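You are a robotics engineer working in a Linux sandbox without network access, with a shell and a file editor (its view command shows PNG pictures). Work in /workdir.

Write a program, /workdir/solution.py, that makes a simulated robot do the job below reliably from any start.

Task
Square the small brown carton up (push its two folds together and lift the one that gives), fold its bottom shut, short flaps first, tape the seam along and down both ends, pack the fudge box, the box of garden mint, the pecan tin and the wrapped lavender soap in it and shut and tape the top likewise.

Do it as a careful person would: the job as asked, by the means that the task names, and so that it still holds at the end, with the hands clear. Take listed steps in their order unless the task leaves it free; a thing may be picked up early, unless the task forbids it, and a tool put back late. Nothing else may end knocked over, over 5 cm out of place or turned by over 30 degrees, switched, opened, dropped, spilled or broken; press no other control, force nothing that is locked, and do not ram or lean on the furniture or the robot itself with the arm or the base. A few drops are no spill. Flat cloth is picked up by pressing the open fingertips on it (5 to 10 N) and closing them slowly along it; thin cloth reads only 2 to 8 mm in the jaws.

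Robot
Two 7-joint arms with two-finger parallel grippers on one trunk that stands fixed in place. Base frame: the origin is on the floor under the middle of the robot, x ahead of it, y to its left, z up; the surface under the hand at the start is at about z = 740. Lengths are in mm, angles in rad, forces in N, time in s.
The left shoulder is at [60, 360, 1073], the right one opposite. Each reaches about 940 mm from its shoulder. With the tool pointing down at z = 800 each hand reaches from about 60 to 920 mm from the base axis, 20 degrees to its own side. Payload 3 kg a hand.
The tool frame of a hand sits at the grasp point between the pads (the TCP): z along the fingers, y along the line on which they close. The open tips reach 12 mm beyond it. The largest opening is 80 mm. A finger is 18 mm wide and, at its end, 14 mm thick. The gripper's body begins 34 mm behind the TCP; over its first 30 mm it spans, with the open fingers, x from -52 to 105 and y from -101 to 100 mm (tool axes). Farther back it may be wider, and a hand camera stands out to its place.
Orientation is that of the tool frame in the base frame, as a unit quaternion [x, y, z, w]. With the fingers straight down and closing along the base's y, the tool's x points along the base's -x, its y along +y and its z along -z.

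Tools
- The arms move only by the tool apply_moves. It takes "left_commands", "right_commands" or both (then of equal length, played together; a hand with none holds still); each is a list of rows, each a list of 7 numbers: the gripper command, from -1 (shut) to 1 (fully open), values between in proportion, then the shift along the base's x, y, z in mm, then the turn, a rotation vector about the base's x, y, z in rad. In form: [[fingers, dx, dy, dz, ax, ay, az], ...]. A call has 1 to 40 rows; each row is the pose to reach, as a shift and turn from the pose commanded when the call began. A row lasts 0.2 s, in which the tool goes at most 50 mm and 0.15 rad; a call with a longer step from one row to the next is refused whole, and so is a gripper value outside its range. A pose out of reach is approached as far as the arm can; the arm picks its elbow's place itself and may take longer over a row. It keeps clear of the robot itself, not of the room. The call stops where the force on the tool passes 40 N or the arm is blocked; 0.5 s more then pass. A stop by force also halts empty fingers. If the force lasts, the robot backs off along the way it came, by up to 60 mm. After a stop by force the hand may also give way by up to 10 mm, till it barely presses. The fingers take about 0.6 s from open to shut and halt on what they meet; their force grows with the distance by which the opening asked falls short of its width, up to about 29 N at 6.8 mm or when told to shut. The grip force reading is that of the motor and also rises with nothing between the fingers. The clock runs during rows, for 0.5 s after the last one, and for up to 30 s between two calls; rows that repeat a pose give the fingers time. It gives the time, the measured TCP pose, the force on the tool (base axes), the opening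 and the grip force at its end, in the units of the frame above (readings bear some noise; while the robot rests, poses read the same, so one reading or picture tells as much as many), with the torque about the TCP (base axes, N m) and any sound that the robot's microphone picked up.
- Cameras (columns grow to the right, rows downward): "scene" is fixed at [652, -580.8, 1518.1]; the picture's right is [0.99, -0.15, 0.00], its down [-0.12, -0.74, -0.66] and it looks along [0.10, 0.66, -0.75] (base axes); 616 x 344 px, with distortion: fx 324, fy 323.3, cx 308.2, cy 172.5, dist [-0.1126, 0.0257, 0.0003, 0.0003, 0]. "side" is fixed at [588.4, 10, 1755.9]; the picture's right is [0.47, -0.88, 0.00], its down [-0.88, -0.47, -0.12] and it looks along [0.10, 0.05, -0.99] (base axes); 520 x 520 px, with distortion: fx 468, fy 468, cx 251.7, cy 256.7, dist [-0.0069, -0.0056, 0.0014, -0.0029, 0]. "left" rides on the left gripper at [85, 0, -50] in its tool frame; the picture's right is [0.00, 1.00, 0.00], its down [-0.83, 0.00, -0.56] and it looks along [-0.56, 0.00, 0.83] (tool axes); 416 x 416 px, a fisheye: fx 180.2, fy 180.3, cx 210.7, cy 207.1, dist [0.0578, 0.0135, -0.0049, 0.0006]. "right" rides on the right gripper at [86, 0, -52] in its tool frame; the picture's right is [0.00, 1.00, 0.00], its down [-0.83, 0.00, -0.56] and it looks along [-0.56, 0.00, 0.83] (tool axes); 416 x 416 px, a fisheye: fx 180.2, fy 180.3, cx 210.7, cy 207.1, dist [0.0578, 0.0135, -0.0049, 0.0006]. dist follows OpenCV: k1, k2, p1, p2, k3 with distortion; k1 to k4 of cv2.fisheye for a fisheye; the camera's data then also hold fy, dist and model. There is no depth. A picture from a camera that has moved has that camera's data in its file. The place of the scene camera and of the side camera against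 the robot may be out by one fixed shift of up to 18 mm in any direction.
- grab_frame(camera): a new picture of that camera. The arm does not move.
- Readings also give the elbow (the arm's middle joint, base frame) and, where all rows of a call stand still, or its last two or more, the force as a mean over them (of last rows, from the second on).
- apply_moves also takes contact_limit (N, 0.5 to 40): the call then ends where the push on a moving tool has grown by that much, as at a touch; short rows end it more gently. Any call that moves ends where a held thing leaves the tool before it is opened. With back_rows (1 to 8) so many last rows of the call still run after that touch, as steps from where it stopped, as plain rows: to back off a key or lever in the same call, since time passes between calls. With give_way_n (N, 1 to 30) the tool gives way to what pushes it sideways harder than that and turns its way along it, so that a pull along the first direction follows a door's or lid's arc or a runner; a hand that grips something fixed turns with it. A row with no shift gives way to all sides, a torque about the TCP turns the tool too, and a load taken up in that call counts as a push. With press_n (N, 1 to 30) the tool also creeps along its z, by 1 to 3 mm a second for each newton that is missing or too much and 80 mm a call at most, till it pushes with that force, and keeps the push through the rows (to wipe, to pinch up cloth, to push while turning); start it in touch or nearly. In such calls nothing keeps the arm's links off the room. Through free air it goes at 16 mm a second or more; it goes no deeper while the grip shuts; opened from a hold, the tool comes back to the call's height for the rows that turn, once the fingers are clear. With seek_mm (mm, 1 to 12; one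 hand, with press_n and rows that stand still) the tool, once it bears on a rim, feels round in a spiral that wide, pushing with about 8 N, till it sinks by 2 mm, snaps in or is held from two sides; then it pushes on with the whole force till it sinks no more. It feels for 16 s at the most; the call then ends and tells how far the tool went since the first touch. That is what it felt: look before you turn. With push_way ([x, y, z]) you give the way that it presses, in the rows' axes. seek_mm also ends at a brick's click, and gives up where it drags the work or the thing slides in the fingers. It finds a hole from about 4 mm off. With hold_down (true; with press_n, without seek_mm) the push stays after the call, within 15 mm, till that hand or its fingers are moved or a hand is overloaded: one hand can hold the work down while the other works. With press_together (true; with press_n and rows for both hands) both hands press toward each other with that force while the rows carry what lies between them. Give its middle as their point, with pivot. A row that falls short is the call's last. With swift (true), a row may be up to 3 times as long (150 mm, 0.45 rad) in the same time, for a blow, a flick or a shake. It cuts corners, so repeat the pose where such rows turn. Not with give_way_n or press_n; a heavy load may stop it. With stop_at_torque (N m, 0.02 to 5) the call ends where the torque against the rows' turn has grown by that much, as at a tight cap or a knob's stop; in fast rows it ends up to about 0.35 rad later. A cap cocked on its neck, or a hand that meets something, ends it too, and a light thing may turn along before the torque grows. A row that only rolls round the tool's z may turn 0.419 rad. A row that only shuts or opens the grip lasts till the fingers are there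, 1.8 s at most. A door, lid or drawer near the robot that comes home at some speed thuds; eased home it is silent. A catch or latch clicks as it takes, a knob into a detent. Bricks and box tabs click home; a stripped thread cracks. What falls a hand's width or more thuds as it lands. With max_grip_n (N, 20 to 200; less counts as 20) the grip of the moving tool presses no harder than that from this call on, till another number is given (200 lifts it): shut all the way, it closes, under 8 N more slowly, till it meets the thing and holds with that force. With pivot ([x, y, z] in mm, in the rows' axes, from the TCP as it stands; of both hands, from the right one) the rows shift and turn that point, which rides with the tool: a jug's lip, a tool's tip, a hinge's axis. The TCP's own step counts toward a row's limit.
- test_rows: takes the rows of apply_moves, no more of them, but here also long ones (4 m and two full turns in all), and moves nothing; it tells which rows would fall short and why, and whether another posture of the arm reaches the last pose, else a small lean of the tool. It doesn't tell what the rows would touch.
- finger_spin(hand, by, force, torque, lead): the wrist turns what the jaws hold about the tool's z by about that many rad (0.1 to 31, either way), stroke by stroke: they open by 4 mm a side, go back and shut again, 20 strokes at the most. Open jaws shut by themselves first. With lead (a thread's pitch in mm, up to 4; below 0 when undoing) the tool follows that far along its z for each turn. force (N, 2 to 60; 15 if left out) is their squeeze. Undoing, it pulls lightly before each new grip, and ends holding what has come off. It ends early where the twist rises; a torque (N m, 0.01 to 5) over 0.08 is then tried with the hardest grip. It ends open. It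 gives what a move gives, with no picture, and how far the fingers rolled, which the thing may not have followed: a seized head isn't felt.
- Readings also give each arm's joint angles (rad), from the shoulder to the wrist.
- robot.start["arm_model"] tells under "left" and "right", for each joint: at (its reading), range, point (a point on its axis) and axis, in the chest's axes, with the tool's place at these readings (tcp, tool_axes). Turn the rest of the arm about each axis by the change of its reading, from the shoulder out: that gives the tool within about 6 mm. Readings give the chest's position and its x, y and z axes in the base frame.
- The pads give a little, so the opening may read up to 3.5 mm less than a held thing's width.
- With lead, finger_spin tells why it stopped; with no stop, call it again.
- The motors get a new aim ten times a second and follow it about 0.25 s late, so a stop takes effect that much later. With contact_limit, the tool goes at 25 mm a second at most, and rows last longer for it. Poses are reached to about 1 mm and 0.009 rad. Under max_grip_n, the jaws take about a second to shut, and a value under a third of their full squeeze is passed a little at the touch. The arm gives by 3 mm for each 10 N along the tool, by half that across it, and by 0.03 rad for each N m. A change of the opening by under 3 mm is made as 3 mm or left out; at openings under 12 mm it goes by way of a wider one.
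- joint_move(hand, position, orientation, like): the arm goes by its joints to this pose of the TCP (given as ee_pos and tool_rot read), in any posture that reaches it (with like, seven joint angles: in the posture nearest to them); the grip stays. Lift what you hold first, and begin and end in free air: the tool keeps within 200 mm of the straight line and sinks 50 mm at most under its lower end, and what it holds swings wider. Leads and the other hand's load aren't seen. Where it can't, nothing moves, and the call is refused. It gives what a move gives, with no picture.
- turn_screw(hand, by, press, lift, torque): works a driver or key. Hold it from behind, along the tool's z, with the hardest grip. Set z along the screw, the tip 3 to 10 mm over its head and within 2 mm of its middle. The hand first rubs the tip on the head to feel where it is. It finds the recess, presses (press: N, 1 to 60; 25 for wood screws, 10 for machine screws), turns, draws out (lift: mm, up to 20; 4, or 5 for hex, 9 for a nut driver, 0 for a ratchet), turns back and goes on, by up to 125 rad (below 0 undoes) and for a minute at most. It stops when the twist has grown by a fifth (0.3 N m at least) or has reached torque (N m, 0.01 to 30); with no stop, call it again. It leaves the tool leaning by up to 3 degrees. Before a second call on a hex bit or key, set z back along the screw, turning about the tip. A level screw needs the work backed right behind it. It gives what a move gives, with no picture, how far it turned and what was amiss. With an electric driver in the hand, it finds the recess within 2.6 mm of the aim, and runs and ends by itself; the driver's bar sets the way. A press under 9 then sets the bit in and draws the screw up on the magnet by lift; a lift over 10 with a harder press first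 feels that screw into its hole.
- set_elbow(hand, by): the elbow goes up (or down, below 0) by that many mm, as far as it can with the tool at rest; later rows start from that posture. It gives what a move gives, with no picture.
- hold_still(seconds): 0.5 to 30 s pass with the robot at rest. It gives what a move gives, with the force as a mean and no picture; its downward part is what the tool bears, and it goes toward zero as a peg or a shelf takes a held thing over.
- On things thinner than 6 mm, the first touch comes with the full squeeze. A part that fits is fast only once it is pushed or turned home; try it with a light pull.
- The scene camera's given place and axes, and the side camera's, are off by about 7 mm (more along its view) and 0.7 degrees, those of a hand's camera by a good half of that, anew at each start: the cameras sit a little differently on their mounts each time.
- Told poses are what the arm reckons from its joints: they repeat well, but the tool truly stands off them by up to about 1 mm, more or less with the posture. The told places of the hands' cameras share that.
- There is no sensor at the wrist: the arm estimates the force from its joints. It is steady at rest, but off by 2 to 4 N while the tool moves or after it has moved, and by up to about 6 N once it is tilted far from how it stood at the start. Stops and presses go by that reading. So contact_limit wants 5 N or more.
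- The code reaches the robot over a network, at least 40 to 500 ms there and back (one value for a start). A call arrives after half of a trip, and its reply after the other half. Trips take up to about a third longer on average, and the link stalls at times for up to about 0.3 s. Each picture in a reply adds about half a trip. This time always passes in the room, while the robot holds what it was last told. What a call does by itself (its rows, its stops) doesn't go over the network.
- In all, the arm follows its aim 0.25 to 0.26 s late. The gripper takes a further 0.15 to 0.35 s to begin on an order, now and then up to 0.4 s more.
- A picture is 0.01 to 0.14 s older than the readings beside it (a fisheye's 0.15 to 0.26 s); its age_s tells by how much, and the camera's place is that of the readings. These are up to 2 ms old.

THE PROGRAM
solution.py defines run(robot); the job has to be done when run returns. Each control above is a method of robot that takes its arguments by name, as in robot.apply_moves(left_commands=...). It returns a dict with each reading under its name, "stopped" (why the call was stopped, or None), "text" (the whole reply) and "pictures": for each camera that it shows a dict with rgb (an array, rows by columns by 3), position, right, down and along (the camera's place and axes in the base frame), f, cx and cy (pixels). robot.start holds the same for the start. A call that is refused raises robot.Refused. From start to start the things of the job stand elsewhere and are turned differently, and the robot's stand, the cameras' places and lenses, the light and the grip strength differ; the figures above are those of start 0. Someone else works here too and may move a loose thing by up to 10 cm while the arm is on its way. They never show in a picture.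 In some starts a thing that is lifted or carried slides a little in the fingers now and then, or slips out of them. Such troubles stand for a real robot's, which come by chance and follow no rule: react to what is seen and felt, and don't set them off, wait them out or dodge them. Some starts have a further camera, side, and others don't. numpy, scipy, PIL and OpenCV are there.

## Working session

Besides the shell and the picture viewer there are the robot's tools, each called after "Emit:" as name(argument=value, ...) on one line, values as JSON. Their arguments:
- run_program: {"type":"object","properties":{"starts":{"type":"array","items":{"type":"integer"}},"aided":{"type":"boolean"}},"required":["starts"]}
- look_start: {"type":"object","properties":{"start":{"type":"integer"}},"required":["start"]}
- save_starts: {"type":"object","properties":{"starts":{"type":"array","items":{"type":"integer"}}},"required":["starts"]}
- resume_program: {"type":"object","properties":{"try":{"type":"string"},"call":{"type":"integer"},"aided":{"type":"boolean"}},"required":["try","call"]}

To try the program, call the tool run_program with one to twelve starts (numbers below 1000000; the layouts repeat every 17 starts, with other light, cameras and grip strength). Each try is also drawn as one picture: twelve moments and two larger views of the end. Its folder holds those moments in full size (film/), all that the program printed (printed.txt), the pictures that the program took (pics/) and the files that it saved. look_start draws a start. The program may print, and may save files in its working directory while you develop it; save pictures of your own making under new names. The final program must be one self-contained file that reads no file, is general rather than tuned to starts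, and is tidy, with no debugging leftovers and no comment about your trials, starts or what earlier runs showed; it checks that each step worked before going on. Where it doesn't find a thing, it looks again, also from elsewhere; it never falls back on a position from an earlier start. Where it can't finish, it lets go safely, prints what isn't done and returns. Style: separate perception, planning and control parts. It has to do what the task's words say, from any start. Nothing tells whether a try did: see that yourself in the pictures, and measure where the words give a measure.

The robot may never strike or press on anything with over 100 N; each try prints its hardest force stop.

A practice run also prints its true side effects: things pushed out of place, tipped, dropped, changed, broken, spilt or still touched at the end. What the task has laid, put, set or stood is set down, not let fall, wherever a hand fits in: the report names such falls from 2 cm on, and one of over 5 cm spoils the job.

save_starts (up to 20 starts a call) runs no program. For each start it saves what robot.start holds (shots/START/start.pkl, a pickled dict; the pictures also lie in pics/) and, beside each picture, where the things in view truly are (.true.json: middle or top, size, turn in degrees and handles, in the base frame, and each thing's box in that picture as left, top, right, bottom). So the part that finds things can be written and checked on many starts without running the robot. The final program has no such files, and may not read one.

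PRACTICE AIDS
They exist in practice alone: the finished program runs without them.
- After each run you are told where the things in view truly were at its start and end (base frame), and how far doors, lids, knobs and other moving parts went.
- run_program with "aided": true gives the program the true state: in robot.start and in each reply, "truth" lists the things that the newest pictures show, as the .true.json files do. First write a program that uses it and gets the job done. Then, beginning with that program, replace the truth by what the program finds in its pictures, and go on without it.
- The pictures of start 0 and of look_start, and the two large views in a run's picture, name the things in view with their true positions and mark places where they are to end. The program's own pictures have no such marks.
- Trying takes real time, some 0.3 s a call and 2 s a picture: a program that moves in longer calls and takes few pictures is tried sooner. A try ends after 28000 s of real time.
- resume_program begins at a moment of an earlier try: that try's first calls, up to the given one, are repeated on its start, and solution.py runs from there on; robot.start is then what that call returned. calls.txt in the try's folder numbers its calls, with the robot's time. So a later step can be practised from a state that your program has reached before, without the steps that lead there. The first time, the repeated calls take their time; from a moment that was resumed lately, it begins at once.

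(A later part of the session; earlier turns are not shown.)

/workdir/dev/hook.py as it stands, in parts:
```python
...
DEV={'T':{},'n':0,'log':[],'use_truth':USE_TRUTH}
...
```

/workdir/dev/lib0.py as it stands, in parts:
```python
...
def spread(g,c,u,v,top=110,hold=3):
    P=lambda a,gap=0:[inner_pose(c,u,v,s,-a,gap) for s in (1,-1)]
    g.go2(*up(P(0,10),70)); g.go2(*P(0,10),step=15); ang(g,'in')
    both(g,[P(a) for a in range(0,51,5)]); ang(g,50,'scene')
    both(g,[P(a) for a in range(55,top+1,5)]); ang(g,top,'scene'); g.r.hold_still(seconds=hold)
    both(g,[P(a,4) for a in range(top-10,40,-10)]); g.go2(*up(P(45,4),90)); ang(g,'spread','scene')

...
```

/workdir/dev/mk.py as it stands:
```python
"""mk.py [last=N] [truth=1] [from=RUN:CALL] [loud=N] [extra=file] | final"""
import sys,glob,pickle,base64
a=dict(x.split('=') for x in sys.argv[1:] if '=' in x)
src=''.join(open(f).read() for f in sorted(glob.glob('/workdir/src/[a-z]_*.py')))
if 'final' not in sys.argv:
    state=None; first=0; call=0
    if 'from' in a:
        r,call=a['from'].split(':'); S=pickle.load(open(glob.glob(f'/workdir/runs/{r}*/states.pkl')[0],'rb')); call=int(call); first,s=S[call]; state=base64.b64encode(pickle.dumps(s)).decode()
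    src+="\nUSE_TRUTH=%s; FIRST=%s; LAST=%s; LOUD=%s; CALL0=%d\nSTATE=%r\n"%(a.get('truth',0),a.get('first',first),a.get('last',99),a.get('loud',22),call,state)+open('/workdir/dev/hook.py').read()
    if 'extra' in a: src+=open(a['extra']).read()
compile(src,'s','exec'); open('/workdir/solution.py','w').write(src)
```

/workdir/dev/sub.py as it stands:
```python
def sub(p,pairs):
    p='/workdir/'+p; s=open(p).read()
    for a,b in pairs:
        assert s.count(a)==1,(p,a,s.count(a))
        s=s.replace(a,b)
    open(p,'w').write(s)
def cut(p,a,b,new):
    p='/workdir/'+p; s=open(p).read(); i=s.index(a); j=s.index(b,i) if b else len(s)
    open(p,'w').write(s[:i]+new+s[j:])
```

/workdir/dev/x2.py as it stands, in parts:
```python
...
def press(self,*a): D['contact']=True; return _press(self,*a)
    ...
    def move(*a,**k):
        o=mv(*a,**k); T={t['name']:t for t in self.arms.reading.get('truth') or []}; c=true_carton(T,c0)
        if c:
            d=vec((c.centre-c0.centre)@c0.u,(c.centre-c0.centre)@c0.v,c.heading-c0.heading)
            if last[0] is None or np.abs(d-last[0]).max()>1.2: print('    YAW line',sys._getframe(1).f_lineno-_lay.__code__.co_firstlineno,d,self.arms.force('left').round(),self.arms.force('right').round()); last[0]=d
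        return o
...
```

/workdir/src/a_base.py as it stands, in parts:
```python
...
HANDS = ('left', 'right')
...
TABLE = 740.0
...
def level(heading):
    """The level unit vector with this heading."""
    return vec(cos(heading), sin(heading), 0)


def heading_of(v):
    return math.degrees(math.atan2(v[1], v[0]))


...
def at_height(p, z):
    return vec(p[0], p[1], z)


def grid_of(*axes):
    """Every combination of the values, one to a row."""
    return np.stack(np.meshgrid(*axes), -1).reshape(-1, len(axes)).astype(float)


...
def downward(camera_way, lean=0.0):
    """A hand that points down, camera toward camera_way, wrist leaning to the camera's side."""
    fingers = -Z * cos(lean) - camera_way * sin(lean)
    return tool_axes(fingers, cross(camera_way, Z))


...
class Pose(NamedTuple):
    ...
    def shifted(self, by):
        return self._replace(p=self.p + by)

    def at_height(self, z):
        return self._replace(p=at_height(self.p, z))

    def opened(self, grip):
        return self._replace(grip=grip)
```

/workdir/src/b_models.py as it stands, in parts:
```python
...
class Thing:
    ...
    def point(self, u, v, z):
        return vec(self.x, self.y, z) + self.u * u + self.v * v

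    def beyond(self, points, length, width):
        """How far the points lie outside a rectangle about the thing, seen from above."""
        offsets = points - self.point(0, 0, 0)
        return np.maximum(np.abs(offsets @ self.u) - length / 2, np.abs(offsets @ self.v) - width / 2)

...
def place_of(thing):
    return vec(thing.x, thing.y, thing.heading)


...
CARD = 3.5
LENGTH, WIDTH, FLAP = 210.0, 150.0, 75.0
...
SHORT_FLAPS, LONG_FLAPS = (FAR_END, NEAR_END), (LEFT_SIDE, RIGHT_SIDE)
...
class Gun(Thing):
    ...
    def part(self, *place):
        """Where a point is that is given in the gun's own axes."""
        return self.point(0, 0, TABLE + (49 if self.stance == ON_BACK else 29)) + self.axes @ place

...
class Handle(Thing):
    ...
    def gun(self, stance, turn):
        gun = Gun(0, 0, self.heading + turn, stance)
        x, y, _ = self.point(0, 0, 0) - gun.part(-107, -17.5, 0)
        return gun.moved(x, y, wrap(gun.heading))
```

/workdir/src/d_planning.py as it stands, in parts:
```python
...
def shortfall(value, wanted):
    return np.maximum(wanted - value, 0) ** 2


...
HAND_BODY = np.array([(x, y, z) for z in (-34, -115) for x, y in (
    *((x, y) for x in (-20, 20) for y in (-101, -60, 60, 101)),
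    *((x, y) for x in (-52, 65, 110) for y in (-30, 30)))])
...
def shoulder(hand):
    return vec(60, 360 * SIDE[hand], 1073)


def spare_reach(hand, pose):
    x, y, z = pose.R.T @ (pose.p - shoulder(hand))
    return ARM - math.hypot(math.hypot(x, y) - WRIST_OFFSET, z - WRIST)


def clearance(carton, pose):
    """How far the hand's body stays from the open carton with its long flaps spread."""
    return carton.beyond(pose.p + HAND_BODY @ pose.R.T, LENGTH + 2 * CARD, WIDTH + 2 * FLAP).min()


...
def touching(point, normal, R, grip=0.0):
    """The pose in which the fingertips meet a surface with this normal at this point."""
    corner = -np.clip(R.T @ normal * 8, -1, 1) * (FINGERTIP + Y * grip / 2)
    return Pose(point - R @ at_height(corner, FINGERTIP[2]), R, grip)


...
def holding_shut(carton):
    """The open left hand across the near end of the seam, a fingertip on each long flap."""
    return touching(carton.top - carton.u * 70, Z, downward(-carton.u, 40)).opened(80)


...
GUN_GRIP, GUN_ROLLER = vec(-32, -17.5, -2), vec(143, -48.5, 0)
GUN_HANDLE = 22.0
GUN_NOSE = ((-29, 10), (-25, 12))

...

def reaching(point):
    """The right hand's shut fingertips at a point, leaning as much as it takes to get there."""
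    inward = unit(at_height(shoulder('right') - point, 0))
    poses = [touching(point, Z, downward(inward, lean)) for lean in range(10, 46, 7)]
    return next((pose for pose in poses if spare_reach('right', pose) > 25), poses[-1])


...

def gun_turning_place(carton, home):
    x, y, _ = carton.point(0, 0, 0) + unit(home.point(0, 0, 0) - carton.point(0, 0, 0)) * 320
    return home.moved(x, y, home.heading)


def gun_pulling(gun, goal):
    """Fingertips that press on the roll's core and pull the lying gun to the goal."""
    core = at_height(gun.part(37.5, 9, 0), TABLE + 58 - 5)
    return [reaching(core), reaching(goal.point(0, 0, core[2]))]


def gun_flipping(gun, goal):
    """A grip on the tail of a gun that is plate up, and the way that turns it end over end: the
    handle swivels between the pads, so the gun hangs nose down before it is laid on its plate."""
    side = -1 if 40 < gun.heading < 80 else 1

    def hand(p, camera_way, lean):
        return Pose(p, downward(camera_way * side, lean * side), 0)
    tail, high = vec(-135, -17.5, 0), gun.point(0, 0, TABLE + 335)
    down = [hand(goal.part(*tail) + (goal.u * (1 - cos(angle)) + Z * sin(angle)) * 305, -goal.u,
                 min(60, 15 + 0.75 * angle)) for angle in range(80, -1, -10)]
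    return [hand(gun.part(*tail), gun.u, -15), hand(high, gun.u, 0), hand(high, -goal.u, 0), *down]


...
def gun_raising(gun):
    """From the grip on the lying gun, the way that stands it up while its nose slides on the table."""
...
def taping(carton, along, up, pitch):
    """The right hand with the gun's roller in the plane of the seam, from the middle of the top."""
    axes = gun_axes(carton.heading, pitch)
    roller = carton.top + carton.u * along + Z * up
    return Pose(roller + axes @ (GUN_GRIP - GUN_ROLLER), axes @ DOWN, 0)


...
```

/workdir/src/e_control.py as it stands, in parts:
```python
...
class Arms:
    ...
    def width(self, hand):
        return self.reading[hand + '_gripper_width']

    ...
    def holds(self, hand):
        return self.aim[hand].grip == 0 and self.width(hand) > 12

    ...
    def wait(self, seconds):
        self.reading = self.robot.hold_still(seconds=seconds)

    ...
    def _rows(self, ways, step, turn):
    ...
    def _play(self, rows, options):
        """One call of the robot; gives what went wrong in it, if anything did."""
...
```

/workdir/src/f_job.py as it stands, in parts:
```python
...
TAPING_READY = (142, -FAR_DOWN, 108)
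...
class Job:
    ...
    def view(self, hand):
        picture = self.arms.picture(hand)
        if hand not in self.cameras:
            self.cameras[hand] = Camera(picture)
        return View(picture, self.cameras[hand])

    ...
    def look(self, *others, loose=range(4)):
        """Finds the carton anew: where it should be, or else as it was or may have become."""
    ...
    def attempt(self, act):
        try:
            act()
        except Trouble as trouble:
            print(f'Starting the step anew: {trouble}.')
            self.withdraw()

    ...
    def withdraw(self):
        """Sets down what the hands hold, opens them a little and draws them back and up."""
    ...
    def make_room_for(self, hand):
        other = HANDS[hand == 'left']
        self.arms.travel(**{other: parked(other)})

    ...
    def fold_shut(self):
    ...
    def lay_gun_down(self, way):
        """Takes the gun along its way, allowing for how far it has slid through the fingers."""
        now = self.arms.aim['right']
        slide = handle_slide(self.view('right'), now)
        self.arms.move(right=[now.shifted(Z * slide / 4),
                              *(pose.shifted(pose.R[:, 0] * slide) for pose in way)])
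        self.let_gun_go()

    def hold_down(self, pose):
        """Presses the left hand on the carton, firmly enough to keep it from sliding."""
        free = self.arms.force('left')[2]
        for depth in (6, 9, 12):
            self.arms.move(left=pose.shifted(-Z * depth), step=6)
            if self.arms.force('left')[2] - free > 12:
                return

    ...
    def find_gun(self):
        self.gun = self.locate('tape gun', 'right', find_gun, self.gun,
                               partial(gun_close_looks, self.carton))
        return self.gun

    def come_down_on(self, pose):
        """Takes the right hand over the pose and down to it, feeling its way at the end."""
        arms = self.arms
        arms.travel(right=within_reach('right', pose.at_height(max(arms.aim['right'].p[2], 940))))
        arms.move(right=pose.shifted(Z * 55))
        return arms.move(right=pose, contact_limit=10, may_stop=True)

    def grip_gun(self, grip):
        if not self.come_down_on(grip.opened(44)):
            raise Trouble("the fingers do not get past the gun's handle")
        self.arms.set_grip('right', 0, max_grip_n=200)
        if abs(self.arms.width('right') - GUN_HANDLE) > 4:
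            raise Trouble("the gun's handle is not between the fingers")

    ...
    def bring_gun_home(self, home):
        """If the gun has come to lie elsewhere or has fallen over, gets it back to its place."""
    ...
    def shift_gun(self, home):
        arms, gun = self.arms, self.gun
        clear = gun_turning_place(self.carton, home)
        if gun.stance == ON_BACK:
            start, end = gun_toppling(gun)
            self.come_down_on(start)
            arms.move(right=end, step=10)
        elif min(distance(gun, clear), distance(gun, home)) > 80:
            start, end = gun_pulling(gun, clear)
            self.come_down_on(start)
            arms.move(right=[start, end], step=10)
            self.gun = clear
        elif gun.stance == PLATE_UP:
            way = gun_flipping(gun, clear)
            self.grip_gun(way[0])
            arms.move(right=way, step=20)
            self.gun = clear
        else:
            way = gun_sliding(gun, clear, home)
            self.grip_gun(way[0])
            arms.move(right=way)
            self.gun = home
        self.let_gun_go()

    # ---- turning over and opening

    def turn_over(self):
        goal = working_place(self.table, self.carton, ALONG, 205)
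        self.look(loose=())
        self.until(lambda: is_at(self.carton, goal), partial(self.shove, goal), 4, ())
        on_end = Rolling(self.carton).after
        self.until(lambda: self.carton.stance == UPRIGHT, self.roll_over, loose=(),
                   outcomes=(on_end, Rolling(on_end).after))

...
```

View /workdir/runs/096_start64/film.png

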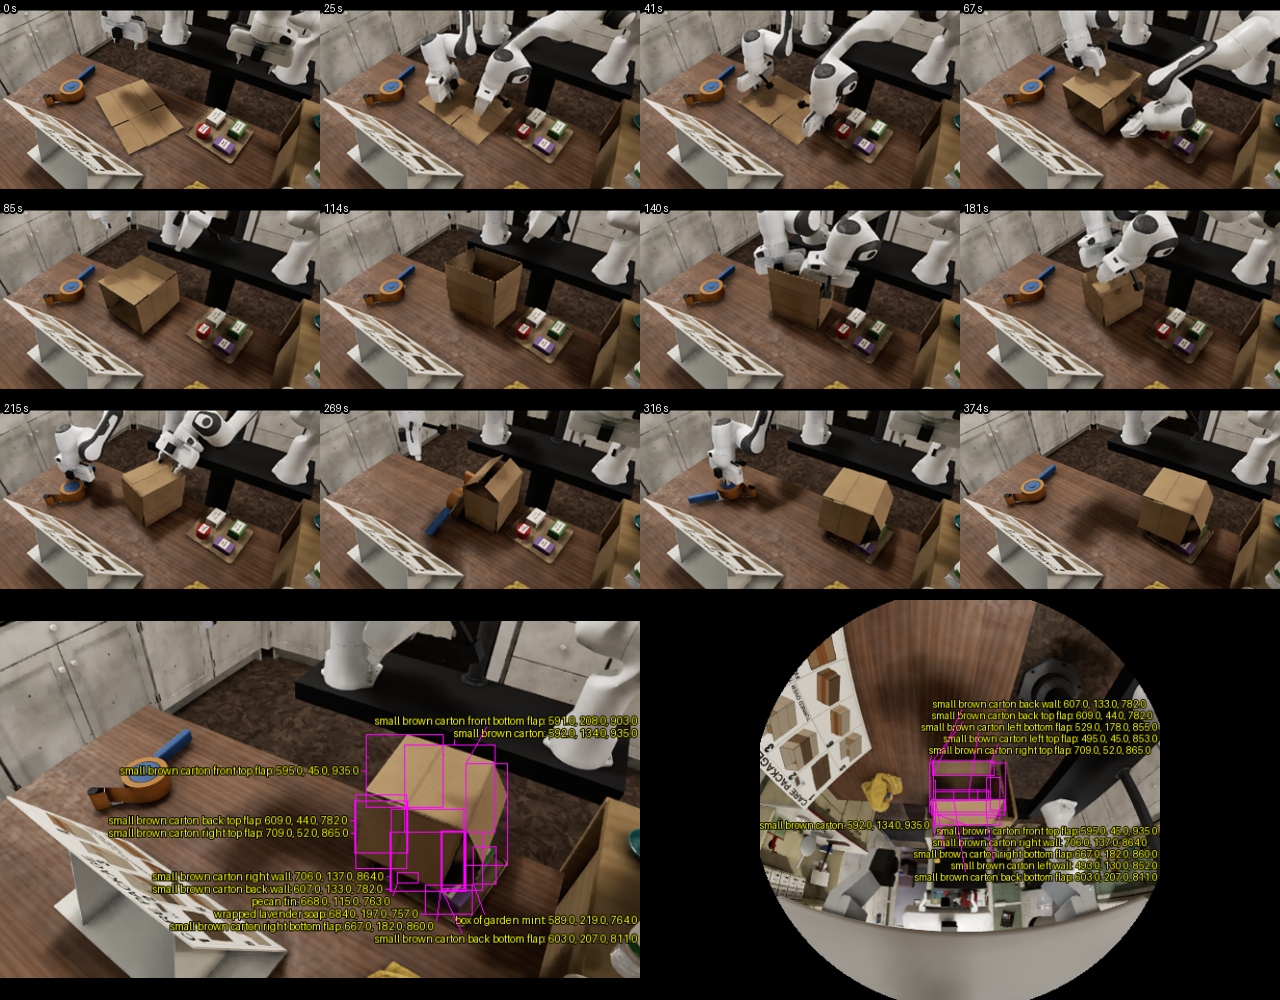

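```bash
cd /workdir/dev; cat > p.py <<'E'
from sub import *
sub('src/d_planning.py',[('''def clearance(carton, pose):
    """How far the hand's body stays from the open carton with its long flaps spread."""
    return carton.beyond(pose.p + HAND_BODY @ pose.R.T, LENGTH + 2 * CARD, WIDTH + 2 * FLAP).min()
''','''def clearance(carton, pose, spread=FLAP):
    """How far the hand's body stays from the carton, whose long flaps stand out by spread."""
    return carton.beyond(pose.p + HAND_BODY @ pose.R.T, LENGTH + 2 * CARD, WIDTH + 2 * spread).min()
''')])
cut('src/d_planning.py','def reaching(point):','def gun_turning_place','''def reaching(point, carton):
    """The right hand's shut fingertips at a point, leaning so as to get there past the carton."""
    def pose(turn, lean):
        return touching(point, Z, downward(level(heading_of(shoulder('right') - point) + turn), lean))

    def cost(choice):
        return (shortfall(spare_reach('right', pose(*choice)), 25) + np.abs(choice) @ (1, 3)
                + shortfall(clearance(carton, pose(*choice), CARD), 35))
    return pose(*min(grid_of(range(-30, 121, 15), range(10, 46, 7)), key=cost))


def gun_toppling(gun, carton):
    """Fingertips that press on the roll of a gun that is on its back and pull it over: onto its
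    plate, unless the carton is in the way."""
    roll = at_height(gun.part(*GUN_CORE), TABLE + GUN_ROLL - 6)
    pull = max((-gun.v * 90, gun.v * 90),
               key=lambda pull: min(carton.beyond(roll + pull, LENGTH, WIDTH), 70))
    return reaching(roll, carton), pull


''')
cut('src/d_planning.py','def gun_pulling(','def gun_flipping','''def gun_pulling(gun, goal, carton):
    """Fingertips that press on the roll's core, and the pull that takes the lying gun to the goal."""
    core = at_height(gun.part(*GUN_CORE), TABLE + 58 - 5)
    return reaching(core, carton), goal.point(0, 0, core[2]) - core


''')
sub('src/d_planning.py',[('GUN_HANDLE = 22.0\n','GUN_CORE, GUN_ROLL, GUN_HANDLE = (37.5, 9, 0), 107.0, 22.0\n')])
sub('src/f_job.py',[('''            start, end = gun_toppling(gun)
            self.come_down_on(start)
            arms.move(right=end, step=10)
''','''            self.pull_gun(*gun_toppling(gun, self.carton))
'''),('''            start, end = gun_pulling(gun, clear)
            self.come_down_on(start)
            arms.move(right=[start, end], step=10)
''','''            self.pull_gun(*gun_pulling(gun, clear, self.carton))
'''),('''    # ---- turning over and opening
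''','''    def pull_gun(self, press, pull):
        self.come_down_on(press)
        self.arms.move(right=[press, press.shifted(pull)], step=10)

    # ---- turning over and opening
''')])
E
python p.py; cat > x3.py <<'E'

import random
def tq(self):
    for h in HANDS: self.view(h)
    t=DEV['T'].get('blue tape gun'); return t and (t['centre'],t['yaw'],t['tilt'])
def probe(self):
    arms=self.arms; rnd=random.Random(int(self.robot_seed)); home=self.find_gun()
    for n in range(DROPS):
        c=self.carton; hold=holding_shut(c)
        arms.move(left=[hold.shifted(Z*110),hold.shifted(Z*60)]); self.hold_down(hold)
        way=gun_raising(self.find_gun()); self.grip_gun(way[0]); arms.move(right=way)
        ready=taping(c,*TAPING_READY); beside=ready.shifted(-c.v*130); back=taping(c,-90,30,65).shifted(-c.v*160)
        kind=rnd.choice(['in','in','in','ready','back'])
        if kind=='in': rows=arms._rows({'right':[beside]},47,.135)['right']; k=rnd.randint(len(rows)//2,len(rows))
        elif kind=='ready': arms.move(right=beside); rows=arms._rows({'right':[ready]},47,.135)['right']; k=rnd.randint(1,len(rows))
        else:
            arms.move(left=hold.shifted(Z*120)); arms.move(right=back); rows=arms._rows({'right':[way[-1]]},47,.135)['right']; k=rnd.randint(1,len(rows))
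        r=rows[:k]+[rows[k-1]]*4; j=max(0,k-4); r[j:]=[p.opened(27) for p in r[j:]]
        arms._play({'right':r},{}); arms.wait(1.5); arms.aim['right']=arms.aim['right'].opened(0); arms.move(right=arms.aim['right'],may_stop=True)
        print('DROP',n,kind,k,len(rows),'#%d'%DEV['n'],'at',arms.aim['right'].p,'w',arms.width('right'))
        if arms.holds('right'):
            self.attempt(lambda:self.lay_gun_down(way[::-1]))
        self.withdraw()
        self.bring_gun_home(home); self.look(loose=LONG_FLAPS)
        print('  RECOVERED; carton moved',place_of(self.carton)-place_of(c))
        self.fold_shut(); self.make_room_for('left')
Job.tape=probe
_init=Job.__init__
def init(self,robot): _init(self,robot); self.robot_seed=int(robot.start['pictures']['scene']['rgb'].astype(int).sum()) if 'scene' in robot.start.get('pictures',{}) else 1
Job.__init__=init
_shift=Job.shift_gun
def shift(self,home): print('   shift',self.gun.stance,place_of(self.gun),'beyond %.0f'%self.carton.beyond(self.gun.part(*GUN_CORE),LENGTH,WIDTH)); _shift(self,home)
Job.shift_gun=shift
DROPS=6
E
cd ..; python dev/mk.py last=4 extra=dev/x3.py
```

```text
(no output)
```

Emit:
run_program(starts=[64,54,52,56,60,63], aided=true)

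```text
start 64: the program ran to its end; ended at 372 s after 192 calls; force stops 0; side effects: none; picture: runs/097_start64/film.png
truly, at the start (base frame, mm): small brown carton middle [739.0, -126.0, 742.0], turned -118.0 degrees; fudge box middle [572.0, 120.0, 760.0], turned -10.0 degrees; small brown carton inside top [700.0, -105.0, 818.0], turned -118.0 degrees; box of garden mint middle [590.0, 218.0, 764.0], turned -10.0 degrees; pecan tin middle [667.0, 102.0, 763.0], turned -10.0 degrees; wrapped lavender soap middle [684.0, 196.0, 757.0], turned -10.0 degrees; small brown carton back wall middle [670.0, -259.0, 751.0], turned to 178.0 degrees (shut 90.0, open 0.0); small brown carton back bottom flap middle [591.0, -217.0, 751.0], turned to 0.0 degrees (shut 90.0, open 0.0); small brown carton back top flap middle [748.0, -300.0, 751.0], turned to 0.0 degrees (shut 90.0, open 0.0); wooden gift tray middle [625.0, 161.0, 745.0], turned -10.0 degrees; small brown carton front bottom flap middle [660.0, -85.0, 742.0], turned to 0.0 degrees (shut 90.0, open 0.0); lid middle [700.0, 510.0, 1010.0], turned 90.0 degrees; small brown carton left wall middle [753.0, -99.0, 748.0], turned to 2.0 degrees (shut 90.0, open 0.0); small brown carton left bottom flap middle [678.0, -60.0, 748.0], turned to 0.0 degrees (shut 90.0, open 0.0); blue tape gun middle [732.0, -529.0, 769.0], turned 4.0 degrees; small brown carton front top flap middle [818.0, -167.0, 742.0], turned to 0.0 degrees (shut 90.0, open 0.0)
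truly, at the end (base frame, mm): small brown carton middle [600.0, -222.0, 866.0], turned -19.0 degrees; fudge box middle [572.0, 120.0, 760.0], turned -10.0 degrees; small brown carton inside top [625.0, -150.0, 911.0], turned -19.0 degrees; box of garden mint middle [590.0, 218.0, 764.0], turned -10.0 degrees; pecan tin middle [667.0, 102.0, 763.0], turned -10.0 degrees; wrapped lavender soap middle [684.0, 196.0, 757.0], turned -10.0 degrees; blue tape gun middle [942.0, -532.0, 767.0], turned -18.0 degrees; mill crank middle [1205.0, -635.0, 907.0], turned -90.0 degrees; knurled top nut middle [1205.0, -675.0, 910.0], turned -90.0 degrees; knurled setting ring middle [1205.0, -675.0, 884.0], turned -90.0 degrees; mill hopper middle [1205.0, -675.0, 850.0], turned -90.0 degrees; carton leaflet middle [1018.0, -216.0, 873.0], turned -93.0 degrees; spice mill body middle [1204.0, -675.0, 826.0], turned -90.0 degrees; small brown carton right wall middle [729.0, -186.0, 866.0], turned to 87.4 degrees (shut 90.0, open 0.0)
truly, parts that move: small brown carton back wall turns from 90 (shut) to 0 (open) degrees: 178 at the start, 45 to 178 on the way, 92.6 at the end; small brown carton back bottom flap turns from 90 (shut) to 0 (open) degrees: 0 at the start, -4.2 to 90.3 on the way, 53.3 at the end; small brown carton back top flap turns from 90 (shut) to 0 (open) degrees: 0 at the start, -0.9 to 0.7 on the way, 0.3 at the end; small brown carton front bottom flap turns from 90 (shut) to 0 (open) degrees: 0 at the start, -3.6 to 90 on the way, 53.1 at the end; small brown carton left wall turns from 90 (shut) to 0 (open) degrees: 2 at the start, 2 to 135 on the way, 87.4 at the end; small brown carton left bottom flap turns from 90 (shut) to 0 (open) degrees: 0 at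 the start, 0 to 149.9 on the way, 90.7 at the end; small brown carton front top flap turns from 90 (shut) to 0 (open) degrees: 0 at the start, 0 to 1.4 on the way, 1.4 at the end; small brown carton left top flap turns from 90 (shut) to 0 (open) degrees: 0 at the start, 0 to 0 on the way, 0 at the end

start 54: the program ran to its end; ended at 373 s after 169 calls; force stops 0; side effects: cp gun on the floor; picture: runs/097_start54/film.png
truly, at the start (base frame, mm): small brown carton middle [635.0, -11.0, 742.0], turned -65.0 degrees; fudge box middle [609.0, 297.0, 760.0], turned -78.0 degrees; small brown carton inside top [595.0, -30.0, 818.0], turned -65.0 degrees; box of garden mint middle [706.0, 318.0, 764.0], turned -78.0 degrees; pecan tin middle [629.0, 202.0, 763.0], turned -78.0 degrees; wrapped lavender soap middle [722.0, 222.0, 757.0], turned -78.0 degrees; small brown carton back bottom flap middle [619.0, -184.0, 751.0], turned to 0.0 degrees (shut 90.0, open 0.0); small brown carton back wall middle [699.0, -146.0, 751.0], turned to 178.0 degrees (shut 90.0, open 0.0); small brown carton back top flap middle [780.0, -108.0, 751.0], turned to 0.0 degrees (shut 90.0, open 0.0); blue tape gun middle [706.0, -380.0, 769.0], turned 8.0 degrees; small brown carton front bottom flap middle [555.0, -49.0, 742.0], turned to 0.0 degrees (shut 90.0, open 0.0); small brown carton left bottom flap middle [545.0, -20.0, 748.0], turned to 0.0 degrees (shut 90.0, open 0.0); lid middle [700.0, 610.0, 1010.0], turned 90.0 degrees; small brown carton left wall middle [622.0, 16.0, 748.0], turned to 2.0 degrees (shut 90.0, open 0.0); fish oil capsule middle [420.0, 613.0, 810.0], turned 2.0 degrees; small brown carton front top flap middle [715.0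, 27.0, 742.0], turned to 0.0 degrees (shut 90.0, open 0.0)
truly, at the end (base frame, mm): small brown carton middle [595.0, -181.0, 866.0], turned -20.0 degrees; fudge box middle [609.0, 297.0, 760.0], turned -78.0 degrees; small brown carton inside top [621.0, -108.0, 911.0], turned -20.0 degrees; box of garden mint middle [706.0, 318.0, 764.0], turned -78.0 degrees; pecan tin middle [629.0, 202.0, 763.0], turned -78.0 degrees; wrapped lavender soap middle [722.0, 222.0, 757.0], turned -78.0 degrees; small brown carton front bottom flap middle [605.0, -152.0, 940.0], turned to 53.3 degrees (shut 90.0, open 0.0); small brown carton left bottom flap middle [559.0, -88.0, 913.0], turned to 90.8 degrees (shut 90.0, open 0.0); small brown carton back bottom flap middle [643.0, -67.0, 940.0], turned to 53.3 degrees (shut 90.0, open 0.0); small brown carton right bottom flap middle [689.0, -131.0, 913.0], turned to 90.4 degrees (shut 90.0, open 0.0); small brown carton left wall middle [524.0, -73.0, 866.0], turned to 87.4 degrees (shut 90.0, open 0.0); small brown carton back wall middle [653.0, -38.0, 866.0], turned to 92.6 degrees (shut 90.0, open 0.0); lid middle [700.0, 610.0, 1010.0], turned 90.0 degrees; small brown carton front top flap middle [595.0, -180.0, 778.0], turned to 0.5 degrees (shut 90.0, open 0.0)
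truly, parts that move: small brown carton back bottom flap turns from 90 (shut) to 0 (open) degrees: 0 at the start, -6 to 90.3 on the way, 53.3 at the end; small brown carton back wall turns from 90 (shut) to 0 (open) degrees: 178 at the start, 45 to 178 on the way, 92.6 at the end; small brown carton back top flap turns from 90 (shut) to 0 (open) degrees: 0 at the start, -0.3 to 0.9 on the way, 0.7 at the end; small brown carton front bottom flap turns from 90 (shut) to 0 (open) degrees: 0 at the start, -6.2 to 90.3 on the way, 53.3 at the end; small brown carton left bottom flap turns from 90 (shut) to 0 (open) degrees: 0 at the start, 0 to 150.2 on the way, 90.8 at the end; small brown carton left wall turns from 90 (shut) to 0 (open) degrees: 2 at the start, 2 to 135 on the way, 87.4 at the end; small brown carton front top flap turns from 90 (shut) to 0 (open) degrees: 0 at the start, -0.1 to 1.2 on the way, 0.5 at the end; small brown carton left top flap turns from 90 (shut) to 0 (open) degrees: 0 at the start, 0 to 0 on the way, 0 at the end

start 52: the program ran to its end; ended at 503 s after 245 calls; force stops 2, the hardest at 46 N; side effects: none; picture: runs/097_start52/film.png
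truly, at the start (base frame, mm): small brown carton middle [771.0, -168.0, 742.0], turned -99.0 degrees; fudge box middle [731.0, 179.0, 760.0], turned -87.0 degrees; small brown carton inside top [727.0, -161.0, 818.0], turned -99.0 degrees; box of garden mint middle [831.0, 184.0, 764.0], turned -87.0 degrees; pecan tin middle [736.0, 82.0, 763.0], turned -87.0 degrees; wrapped lavender soap middle [831.0, 87.0, 757.0], turned -87.0 degrees; lid middle [750.0, 510.0, 1010.0], turned 90.0 degrees; water bottle middle [750.0, 510.0, 906.0], turned 90.0 degrees; fish oil capsule middle [470.0, 513.0, 810.0], turned 2.0 degrees; wooden gift tray middle [783.0, 137.0, 745.0], turned -87.0 degrees; pill dish middle [470.0, 530.0, 810.0], turned 0.0 degrees; fish oil capsule middle [470.0, 533.0, 810.0], turned 2.0 degrees; small brown carton back bottom flap middle [660.0, -302.0, 751.0], turned to 0.0 degrees (shut 90.0, open 0.0); fish oil capsule middle [470.0, 553.0, 810.0], turned 2.0 degrees; small brown carton front bottom flap middle [683.0, -154.0, 742.0], turned to 0.0 degrees (shut 90.0, open 0.0); small brown carton left bottom flap middle [692.0, -125.0, 748.0], turned to 0.0 degrees (shut 90.0, open 0.0)
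truly, at the end (base frame, mm): small brown carton middle [566.0, -343.0, 866.0], turned -22.0 degrees; fudge box middle [731.0, 179.0, 760.0], turned -87.0 degrees; small brown carton inside top [594.0, -271.0, 911.0], turned -22.0 degrees; box of garden mint middle [831.0, 184.0, 764.0], turned -87.0 degrees; pecan tin middle [736.0, 82.0, 763.0], turned -87.0 degrees; wrapped lavender soap middle [831.0, 87.0, 757.0], turned -87.0 degrees; small brown carton front bottom flap middle [577.0, -314.0, 940.0], turned to 52.8 degrees (shut 90.0, open 0.0); small brown carton back bottom flap middle [617.0, -231.0, 940.0], turned to 53.3 degrees (shut 90.0, open 0.0); small brown carton left bottom flap middle [533.0, -248.0, 912.0], turned to 91.0 degrees (shut 90.0, open 0.0); small brown carton right bottom flap middle [662.0, -296.0, 913.0], turned to 90.3 degrees (shut 90.0, open 0.0); small brown carton back wall middle [629.0, -202.0, 866.0], turned to 92.6 degrees (shut 90.0, open 0.0); small brown carton left wall middle [498.0, -233.0, 866.0], turned to 87.4 degrees (shut 90.0, open 0.0); small brown carton front top flap middle [568.0, -338.0, 778.0], turned to 7.0 degrees (shut 90.0, open 0.0); small brown carton back top flap middle [630.0, -199.0, 778.0], turned to -4.8 degrees (shut 90.0, open 0.0); small brown carton left top flap middle [498.0, -233.0, 781.0], turned to -0.0 degrees (shut 90.0, open 0.0)
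truly, parts that move: small brown carton back bottom flap turns from 90 (shut) to 0 (open) degrees: 0 at the start, -4 to 90.4 on the way, 53.3 at the end; small brown carton front bottom flap turns from 90 (shut) to 0 (open) degrees: 0 at the start, -3.2 to 90.2 on the way, 52.8 at the end; small brown carton left bottom flap turns from 90 (shut) to 0 (open) degrees: 0 at the start, 0 to 150.4 on the way, 91 at the end; small brown carton back wall turns from 90 (shut) to 0 (open) degrees: 178 at the start, 45 to 178 on the way, 92.6 at the end; small brown carton left wall turns from 90 (shut) to 0 (open) degrees: 2 at the start, 2 to 135 on the way, 87.4 at the end; small brown carton back top flap turns from 90 (shut) to 0 (open) degrees: 0 at the start, -16.3 to 3 on the way, -4.8 at the end; small brown carton left top flap turns from 90 (shut) to 0 (open) degrees: 0 at the start, 0 to 0 on the way, -0 at the end; small brown carton front top flap turns from 90 (shut) to 0 (open) degrees: 0 at the start, 0 to 18 on the way, 7 at the end

start 56: the program ran to its end; ended at 445 s after 212 calls; force stops 0; side effects: none; picture: runs/097_start56/film.png
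truly, at the start (base frame, mm): small brown carton middle [612.0, -3.0, 742.0], turned -59.0 degrees; fudge box middle [712.0, 317.0, 760.0], turned 138.0 degrees; small brown carton inside top [573.0, -26.0, 818.0], turned -59.0 degrees; box of garden mint middle [644.0, 243.0, 764.0], turned 138.0 degrees; pecan tin middle [640.0, 382.0, 763.0], turned 138.0 degrees; wrapped lavender soap middle [576.0, 312.0, 757.0], turned 138.0 degrees; small brown carton front bottom flap middle [535.0, -48.0, 742.0], turned to 0.0 degrees (shut 90.0, open 0.0); small brown carton back bottom flap middle [612.0, -177.0, 751.0], turned to 0.0 degrees (shut 90.0, open 0.0); small brown carton left bottom flap middle [523.0, -20.0, 748.0], turned to 0.0 degrees (shut 90.0, open 0.0); small brown carton right bottom flap middle [631.0, -201.0, 744.0], turned to -0.0 degrees (shut 90.0, open 0.0); lid middle [650.0, 660.0, 1010.0], turned 90.0 degrees; small brown carton back wall middle [688.0, -131.0, 751.0], turned to 178.0 degrees (shut 90.0, open 0.0); small brown carton left wall middle [596.0, 23.0, 748.0], turned to 2.0 degrees (shut 90.0, open 0.0); small brown carton right wall middle [704.0, -158.0, 744.0], turned to 2.0 degrees (shut 90.0, open 0.0); wooden gift tray middle [645.0, 310.0, 745.0], turned 138.0 degrees; water bottle middle [650.0, 660.0, 906.0], turned 90.0 degrees
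truly, at the end (base frame, mm): small brown carton middle [559.0, -139.0, 866.0], turned -21.0 degrees; fudge box middle [712.0, 317.0, 760.0], turned 138.0 degrees; small brown carton inside top [587.0, -67.0, 911.0], turned -21.0 degrees; box of garden mint middle [644.0, 243.0, 764.0], turned 138.0 degrees; pecan tin middle [640.0, 382.0, 763.0], turned 138.0 degrees; wrapped lavender soap middle [576.0, 312.0, 757.0], turned 138.0 degrees; small brown carton front bottom flap middle [570.0, -110.0, 940.0], turned to 53.3 degrees (shut 90.0, open 0.0); small brown carton back bottom flap middle [610.0, -26.0, 940.0], turned to 53.3 degrees (shut 90.0, open 0.0); small brown carton left bottom flap middle [525.0, -45.0, 913.0], turned to 90.7 degrees (shut 90.0, open 0.0); small brown carton right bottom flap middle [655.0, -92.0, 913.0], turned to 91.0 degrees (shut 90.0, open 0.0); small brown carton back wall middle [621.0, 2.0, 866.0], turned to 92.6 degrees (shut 90.0, open 0.0); small brown carton left wall middle [491.0, -29.0, 866.0], turned to 87.4 degrees (shut 90.0, open 0.0); small brown carton right wall middle [690.0, -107.0, 866.0], turned to 87.4 degrees (shut 90.0, open 0.0); small brown carton front top flap middle [560.0, -138.0, 778.0], turned to 1.2 degrees (shut 90.0, open 0.0); small brown carton left top flap middle [491.0, -29.0, 782.0], turned to -0.0 degrees (shut 90.0, open 0.0); small brown carton back top flap middle [621.0, 2.0, 778.0], turned to 0.6 degrees (shut 90.0, open 0.0)
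truly, parts that move: small brown carton front bottom flap turns from 90 (shut) to 0 (open) degrees: 0 at the start, -6.9 to 90.3 on the way, 53.3 at the end; small brown carton back bottom flap turns from 90 (shut) to 0 (open) degrees: 0 at the start, -7 to 90.3 on the way, 53.3 at the end; small brown carton left bottom flap turns from 90 (shut) to 0 (open) degrees: 0 at the start, 0 to 150.3 on the way, 90.7 at the end; small brown carton right bottom flap turns from 90 (shut) to 0 (open) degrees: -0 at the start, -0 to 150.3 on the way, 91 at the end; small brown carton back wall turns from 90 (shut) to 0 (open) degrees: 178 at the start, 45 to 178 on the way, 92.6 at the end; small brown carton left wall turns from 90 (shut) to 0 (open) degrees: 2 at the start, 2 to 135 on the way, 87.4 at the end; small brown carton right wall turns from 90 (shut) to 0 (open) degrees: 2 at the start, 2 to 135 on the way, 87.4 at the end; small brown carton left top flap turns from 90 (shut) to 0 (open) degrees: 0 at the start, 0 to 0 on the way, -0 at the end

start 60: the program ran to its end; ended at 302 s after 132 calls; force stops 0; side effects: none; picture: runs/097_start60/film.png
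truly, at the start (base frame, mm): fudge box middle [717.0, 283.0, 760.0], turned 157.0 degrees; small brown carton inside top [643.0, -39.0, 818.0], turned -103.0 degrees; box of garden mint middle [678.0, 191.0, 764.0], turned 157.0 degrees; pecan tin middle [628.0, 321.0, 763.0], turned 157.0 degrees; wrapped lavender soap middle [591.0, 234.0, 757.0], turned 157.0 degrees; small brown carton back wall middle [652.0, -195.0, 751.0], turned to 178.0 degrees (shut 90.0, open 0.0); small brown carton back bottom flap middle [566.0, -174.0, 751.0], turned to 0.0 degrees (shut 90.0, open 0.0); small brown carton back top flap middle [739.0, -215.0, 751.0], turned to 0.0 degrees (shut 90.0, open 0.0); small brown carton front bottom flap middle [600.0, -28.0, 742.0], turned to 0.0 degrees (shut 90.0, open 0.0); small brown carton left wall middle [693.0, -19.0, 748.0], turned to 2.0 degrees (shut 90.0, open 0.0); small brown carton front top flap middle [773.0, -69.0, 742.0], turned to 0.0 degrees (shut 90.0, open 0.0); small brown carton left bottom flap middle [611.0, 0.0, 748.0], turned to 0.0 degrees (shut 90.0, open 0.0); small brown carton left top flap middle [776.0, -39.0, 748.0], turned to 0.0 degrees (shut 90.0, open 0.0); blue tape gun middle [720.0, -474.0, 769.0], turned 27.0 degrees; wooden gift tray middle [656.0, 255.0, 745.0], turned 157.0 degrees; lid middle [700.0, 610.0, 1010.0], turned 90.0 degrees
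truly, at the end (base frame, mm): small brown carton middle [597.0, -181.0, 866.0], turned -19.0 degrees; fudge box middle [717.0, 283.0, 760.0], turned 157.0 degrees; small brown carton inside top [622.0, -108.0, 911.0], turned -19.0 degrees; box of garden mint middle [678.0, 191.0, 764.0], turned 157.0 degrees; pecan tin middle [628.0, 321.0, 763.0], turned 157.0 degrees; wrapped lavender soap middle [591.0, 234.0, 757.0], turned 157.0 degrees; small brown carton left bottom flap middle [560.0, -88.0, 913.0], turned to 91.0 degrees (shut 90.0, open 0.0); small brown carton front bottom flap middle [607.0, -152.0, 940.0], turned to 53.3 degrees (shut 90.0, open 0.0); small brown carton back bottom flap middle [643.0, -67.0, 940.0], turned to 53.3 degrees (shut 90.0, open 0.0); small brown carton left wall middle [524.0, -74.0, 866.0], turned to 87.4 degrees (shut 90.0, open 0.0); small brown carton right bottom flap middle [690.0, -130.0, 913.0], turned to 90.4 degrees (shut 90.0, open 0.0); small brown carton back wall middle [653.0, -38.0, 866.0], turned to 92.6 degrees (shut 90.0, open 0.0); small brown carton right wall middle [726.0, -144.0, 866.0], turned to 87.4 degrees (shut 90.0, open 0.0); small brown carton left top flap middle [524.0, -74.0, 782.0], turned to 0.0 degrees (shut 90.0, open 0.0); blue tape gun middle [711.0, -478.0, 769.0], turned 3.0 degrees; small brown carton front top flap middle [597.0, -180.0, 778.0], turned to 1.1 degrees (shut 90.0, open 0.0)
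truly, parts that move: small brown carton back wall turns from 90 (shut) to 0 (open) degrees: 178 at the start, 45 to 178 on the way, 92.6 at the end; small brown carton back bottom flap turns from 90 (shut) to 0 (open) degrees: 0 at the start, -5.1 to 90.3 on the way, 53.3 at the end; small brown carton back top flap turns from 90 (shut) to 0 (open) degrees: 0 at the start, 0 to 1.4 on the way, 1.3 at the end; small brown carton front bottom flap turns from 90 (shut) to 0 (open) degrees: 0 at the start, -3.7 to 90.3 on the way, 53.3 at the end; small brown carton left wall turns from 90 (shut) to 0 (open) degrees: 2 at the start, 2 to 135 on the way, 87.4 at the end; small brown carton front top flap turns from 90 (shut) to 0 (open) degrees: 0 at the start, 0 to 1.3 on the way, 1.1 at the end; small brown carton left bottom flap turns from 90 (shut) to 0 (open) degrees: 0 at the start, 0 to 150.4 on the way, 91 at the end; small brown carton left top flap turns from 90 (shut) to 0 (open) degrees: 0 at the start, 0 to 0 on the way, 0 at the end

start 63: the program ran to its end; ended at 512 s after 225 calls; force stops 0; side effects: none; picture: runs/097_start63/film.png
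truly, at the start (base frame, mm): small brown carton middle [733.0, -117.0, 742.0], turned -74.0 degrees; fudge box middle [725.0, 216.0, 760.0], turned -117.0 degrees; small brown carton inside top [690.0, -130.0, 818.0], turned -74.0 degrees; box of garden mint middle [814.0, 170.0, 764.0], turned -117.0 degrees; pecan tin middle [681.0, 130.0, 763.0], turned -117.0 degrees; wrapped lavender soap middle [765.0, 86.0, 757.0], turned -117.0 degrees; small brown carton front bottom flap middle [647.0, -142.0, 742.0], turned to 0.0 degrees (shut 90.0, open 0.0); small brown carton left bottom flap middle [643.0, -112.0, 748.0], turned to 0.0 degrees (shut 90.0, open 0.0); small brown carton back bottom flap middle [688.0, -286.0, 751.0], turned to 0.0 degrees (shut 90.0, open 0.0); lid middle [800.0, 510.0, 1010.0], turned 90.0 degrees; small brown carton left wall middle [725.0, -88.0, 748.0], turned to 2.0 degrees (shut 90.0, open 0.0); small brown carton back wall middle [774.0, -262.0, 751.0], turned to 178.0 degrees (shut 90.0, open 0.0); wooden gift tray middle [749.0, 153.0, 745.0], turned -117.0 degrees; fish oil capsule middle [520.0, 513.0, 810.0], turned 2.0 degrees; water bottle middle [800.0, 510.0, 906.0], turned 90.0 degrees; small brown carton left top flap middle [806.0, -65.0, 748.0], turned to 0.0 degrees (shut 90.0, open 0.0)
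truly, at the end (base frame, mm): small brown carton middle [665.0, -216.0, 866.0], turned -16.0 degrees; fudge box middle [725.0, 216.0, 760.0], turned -117.0 degrees; small brown carton inside top [686.0, -142.0, 911.0], turned -16.0 degrees; box of garden mint middle [814.0, 170.0, 764.0], turned -117.0 degrees; pecan tin middle [681.0, 130.0, 763.0], turned -117.0 degrees; wrapped lavender soap middle [765.0, 86.0, 757.0], turned -117.0 degrees; small brown carton front bottom flap middle [674.0, -187.0, 940.0], turned to 52.5 degrees (shut 90.0, open 0.0); small brown carton right bottom flap middle [756.0, -160.0, 913.0], turned to 90.8 degrees (shut 90.0, open 0.0); small brown carton right wall middle [792.0, -172.0, 866.0], turned to 87.4 degrees (shut 90.0, open 0.0); blue tape gun middle [852.0, -429.0, 769.0], turned -171.0 degrees; small brown carton back bottom flap middle [705.0, -99.0, 940.0], turned to 53.1 degrees (shut 90.0, open 0.0); small brown carton left bottom flap middle [623.0, -126.0, 913.0], turned to 89.8 degrees (shut 90.0, open 0.0); small brown carton right top flap middle [792.0, -172.0, 782.0], turned to 0.0 degrees (shut 90.0, open 0.0); small brown carton front top flap middle [666.0, -215.0, 778.0], turned to 1.3 degrees (shut 90.0, open 0.0); small brown carton back wall middle [713.0, -70.0, 866.0], turned to 92.6 degrees (shut 90.0, open 0.0); small brown carton left wall middle [586.0, -114.0, 866.0], turned to 87.4 degrees (shut 90.0, open 0.0)
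truly, parts that move: small brown carton front bottom flap turns from 90 (shut) to 0 (open) degrees: 0 at the start, -1.5 to 89.2 on the way, 52.5 at the end; small brown carton left bottom flap turns from 90 (shut) to 0 (open) degrees: 0 at the start, 0 to 148.5 on the way, 89.8 at the end; small brown carton back bottom flap turns from 90 (shut) to 0 (open) degrees: 0 at the start, -1.5 to 90 on the way, 53.1 at the end; small brown carton left wall turns from 90 (shut) to 0 (open) degrees: 2 at the start, 2 to 135 on the way, 87.4 at the end; small brown carton back wall turns from 90 (shut) to 0 (open) degrees: 178 at the start, 45 to 178 on the way, 92.6 at the end; small brown carton left top flap turns from 90 (shut) to 0 (open) degrees: 0 at the start, 0 to 0 on the way, 0 at the end; small brown carton front top flap turns from 90 (shut) to 0 (open) degrees: 0 at the start, 0 to 1.9 on the way, 1.3 at the end; small brown carton back top flap turns from 90 (shut) to 0 (open) degrees: 0 at the start, 0 to 1.5 on the way, 1.2 at the end
```

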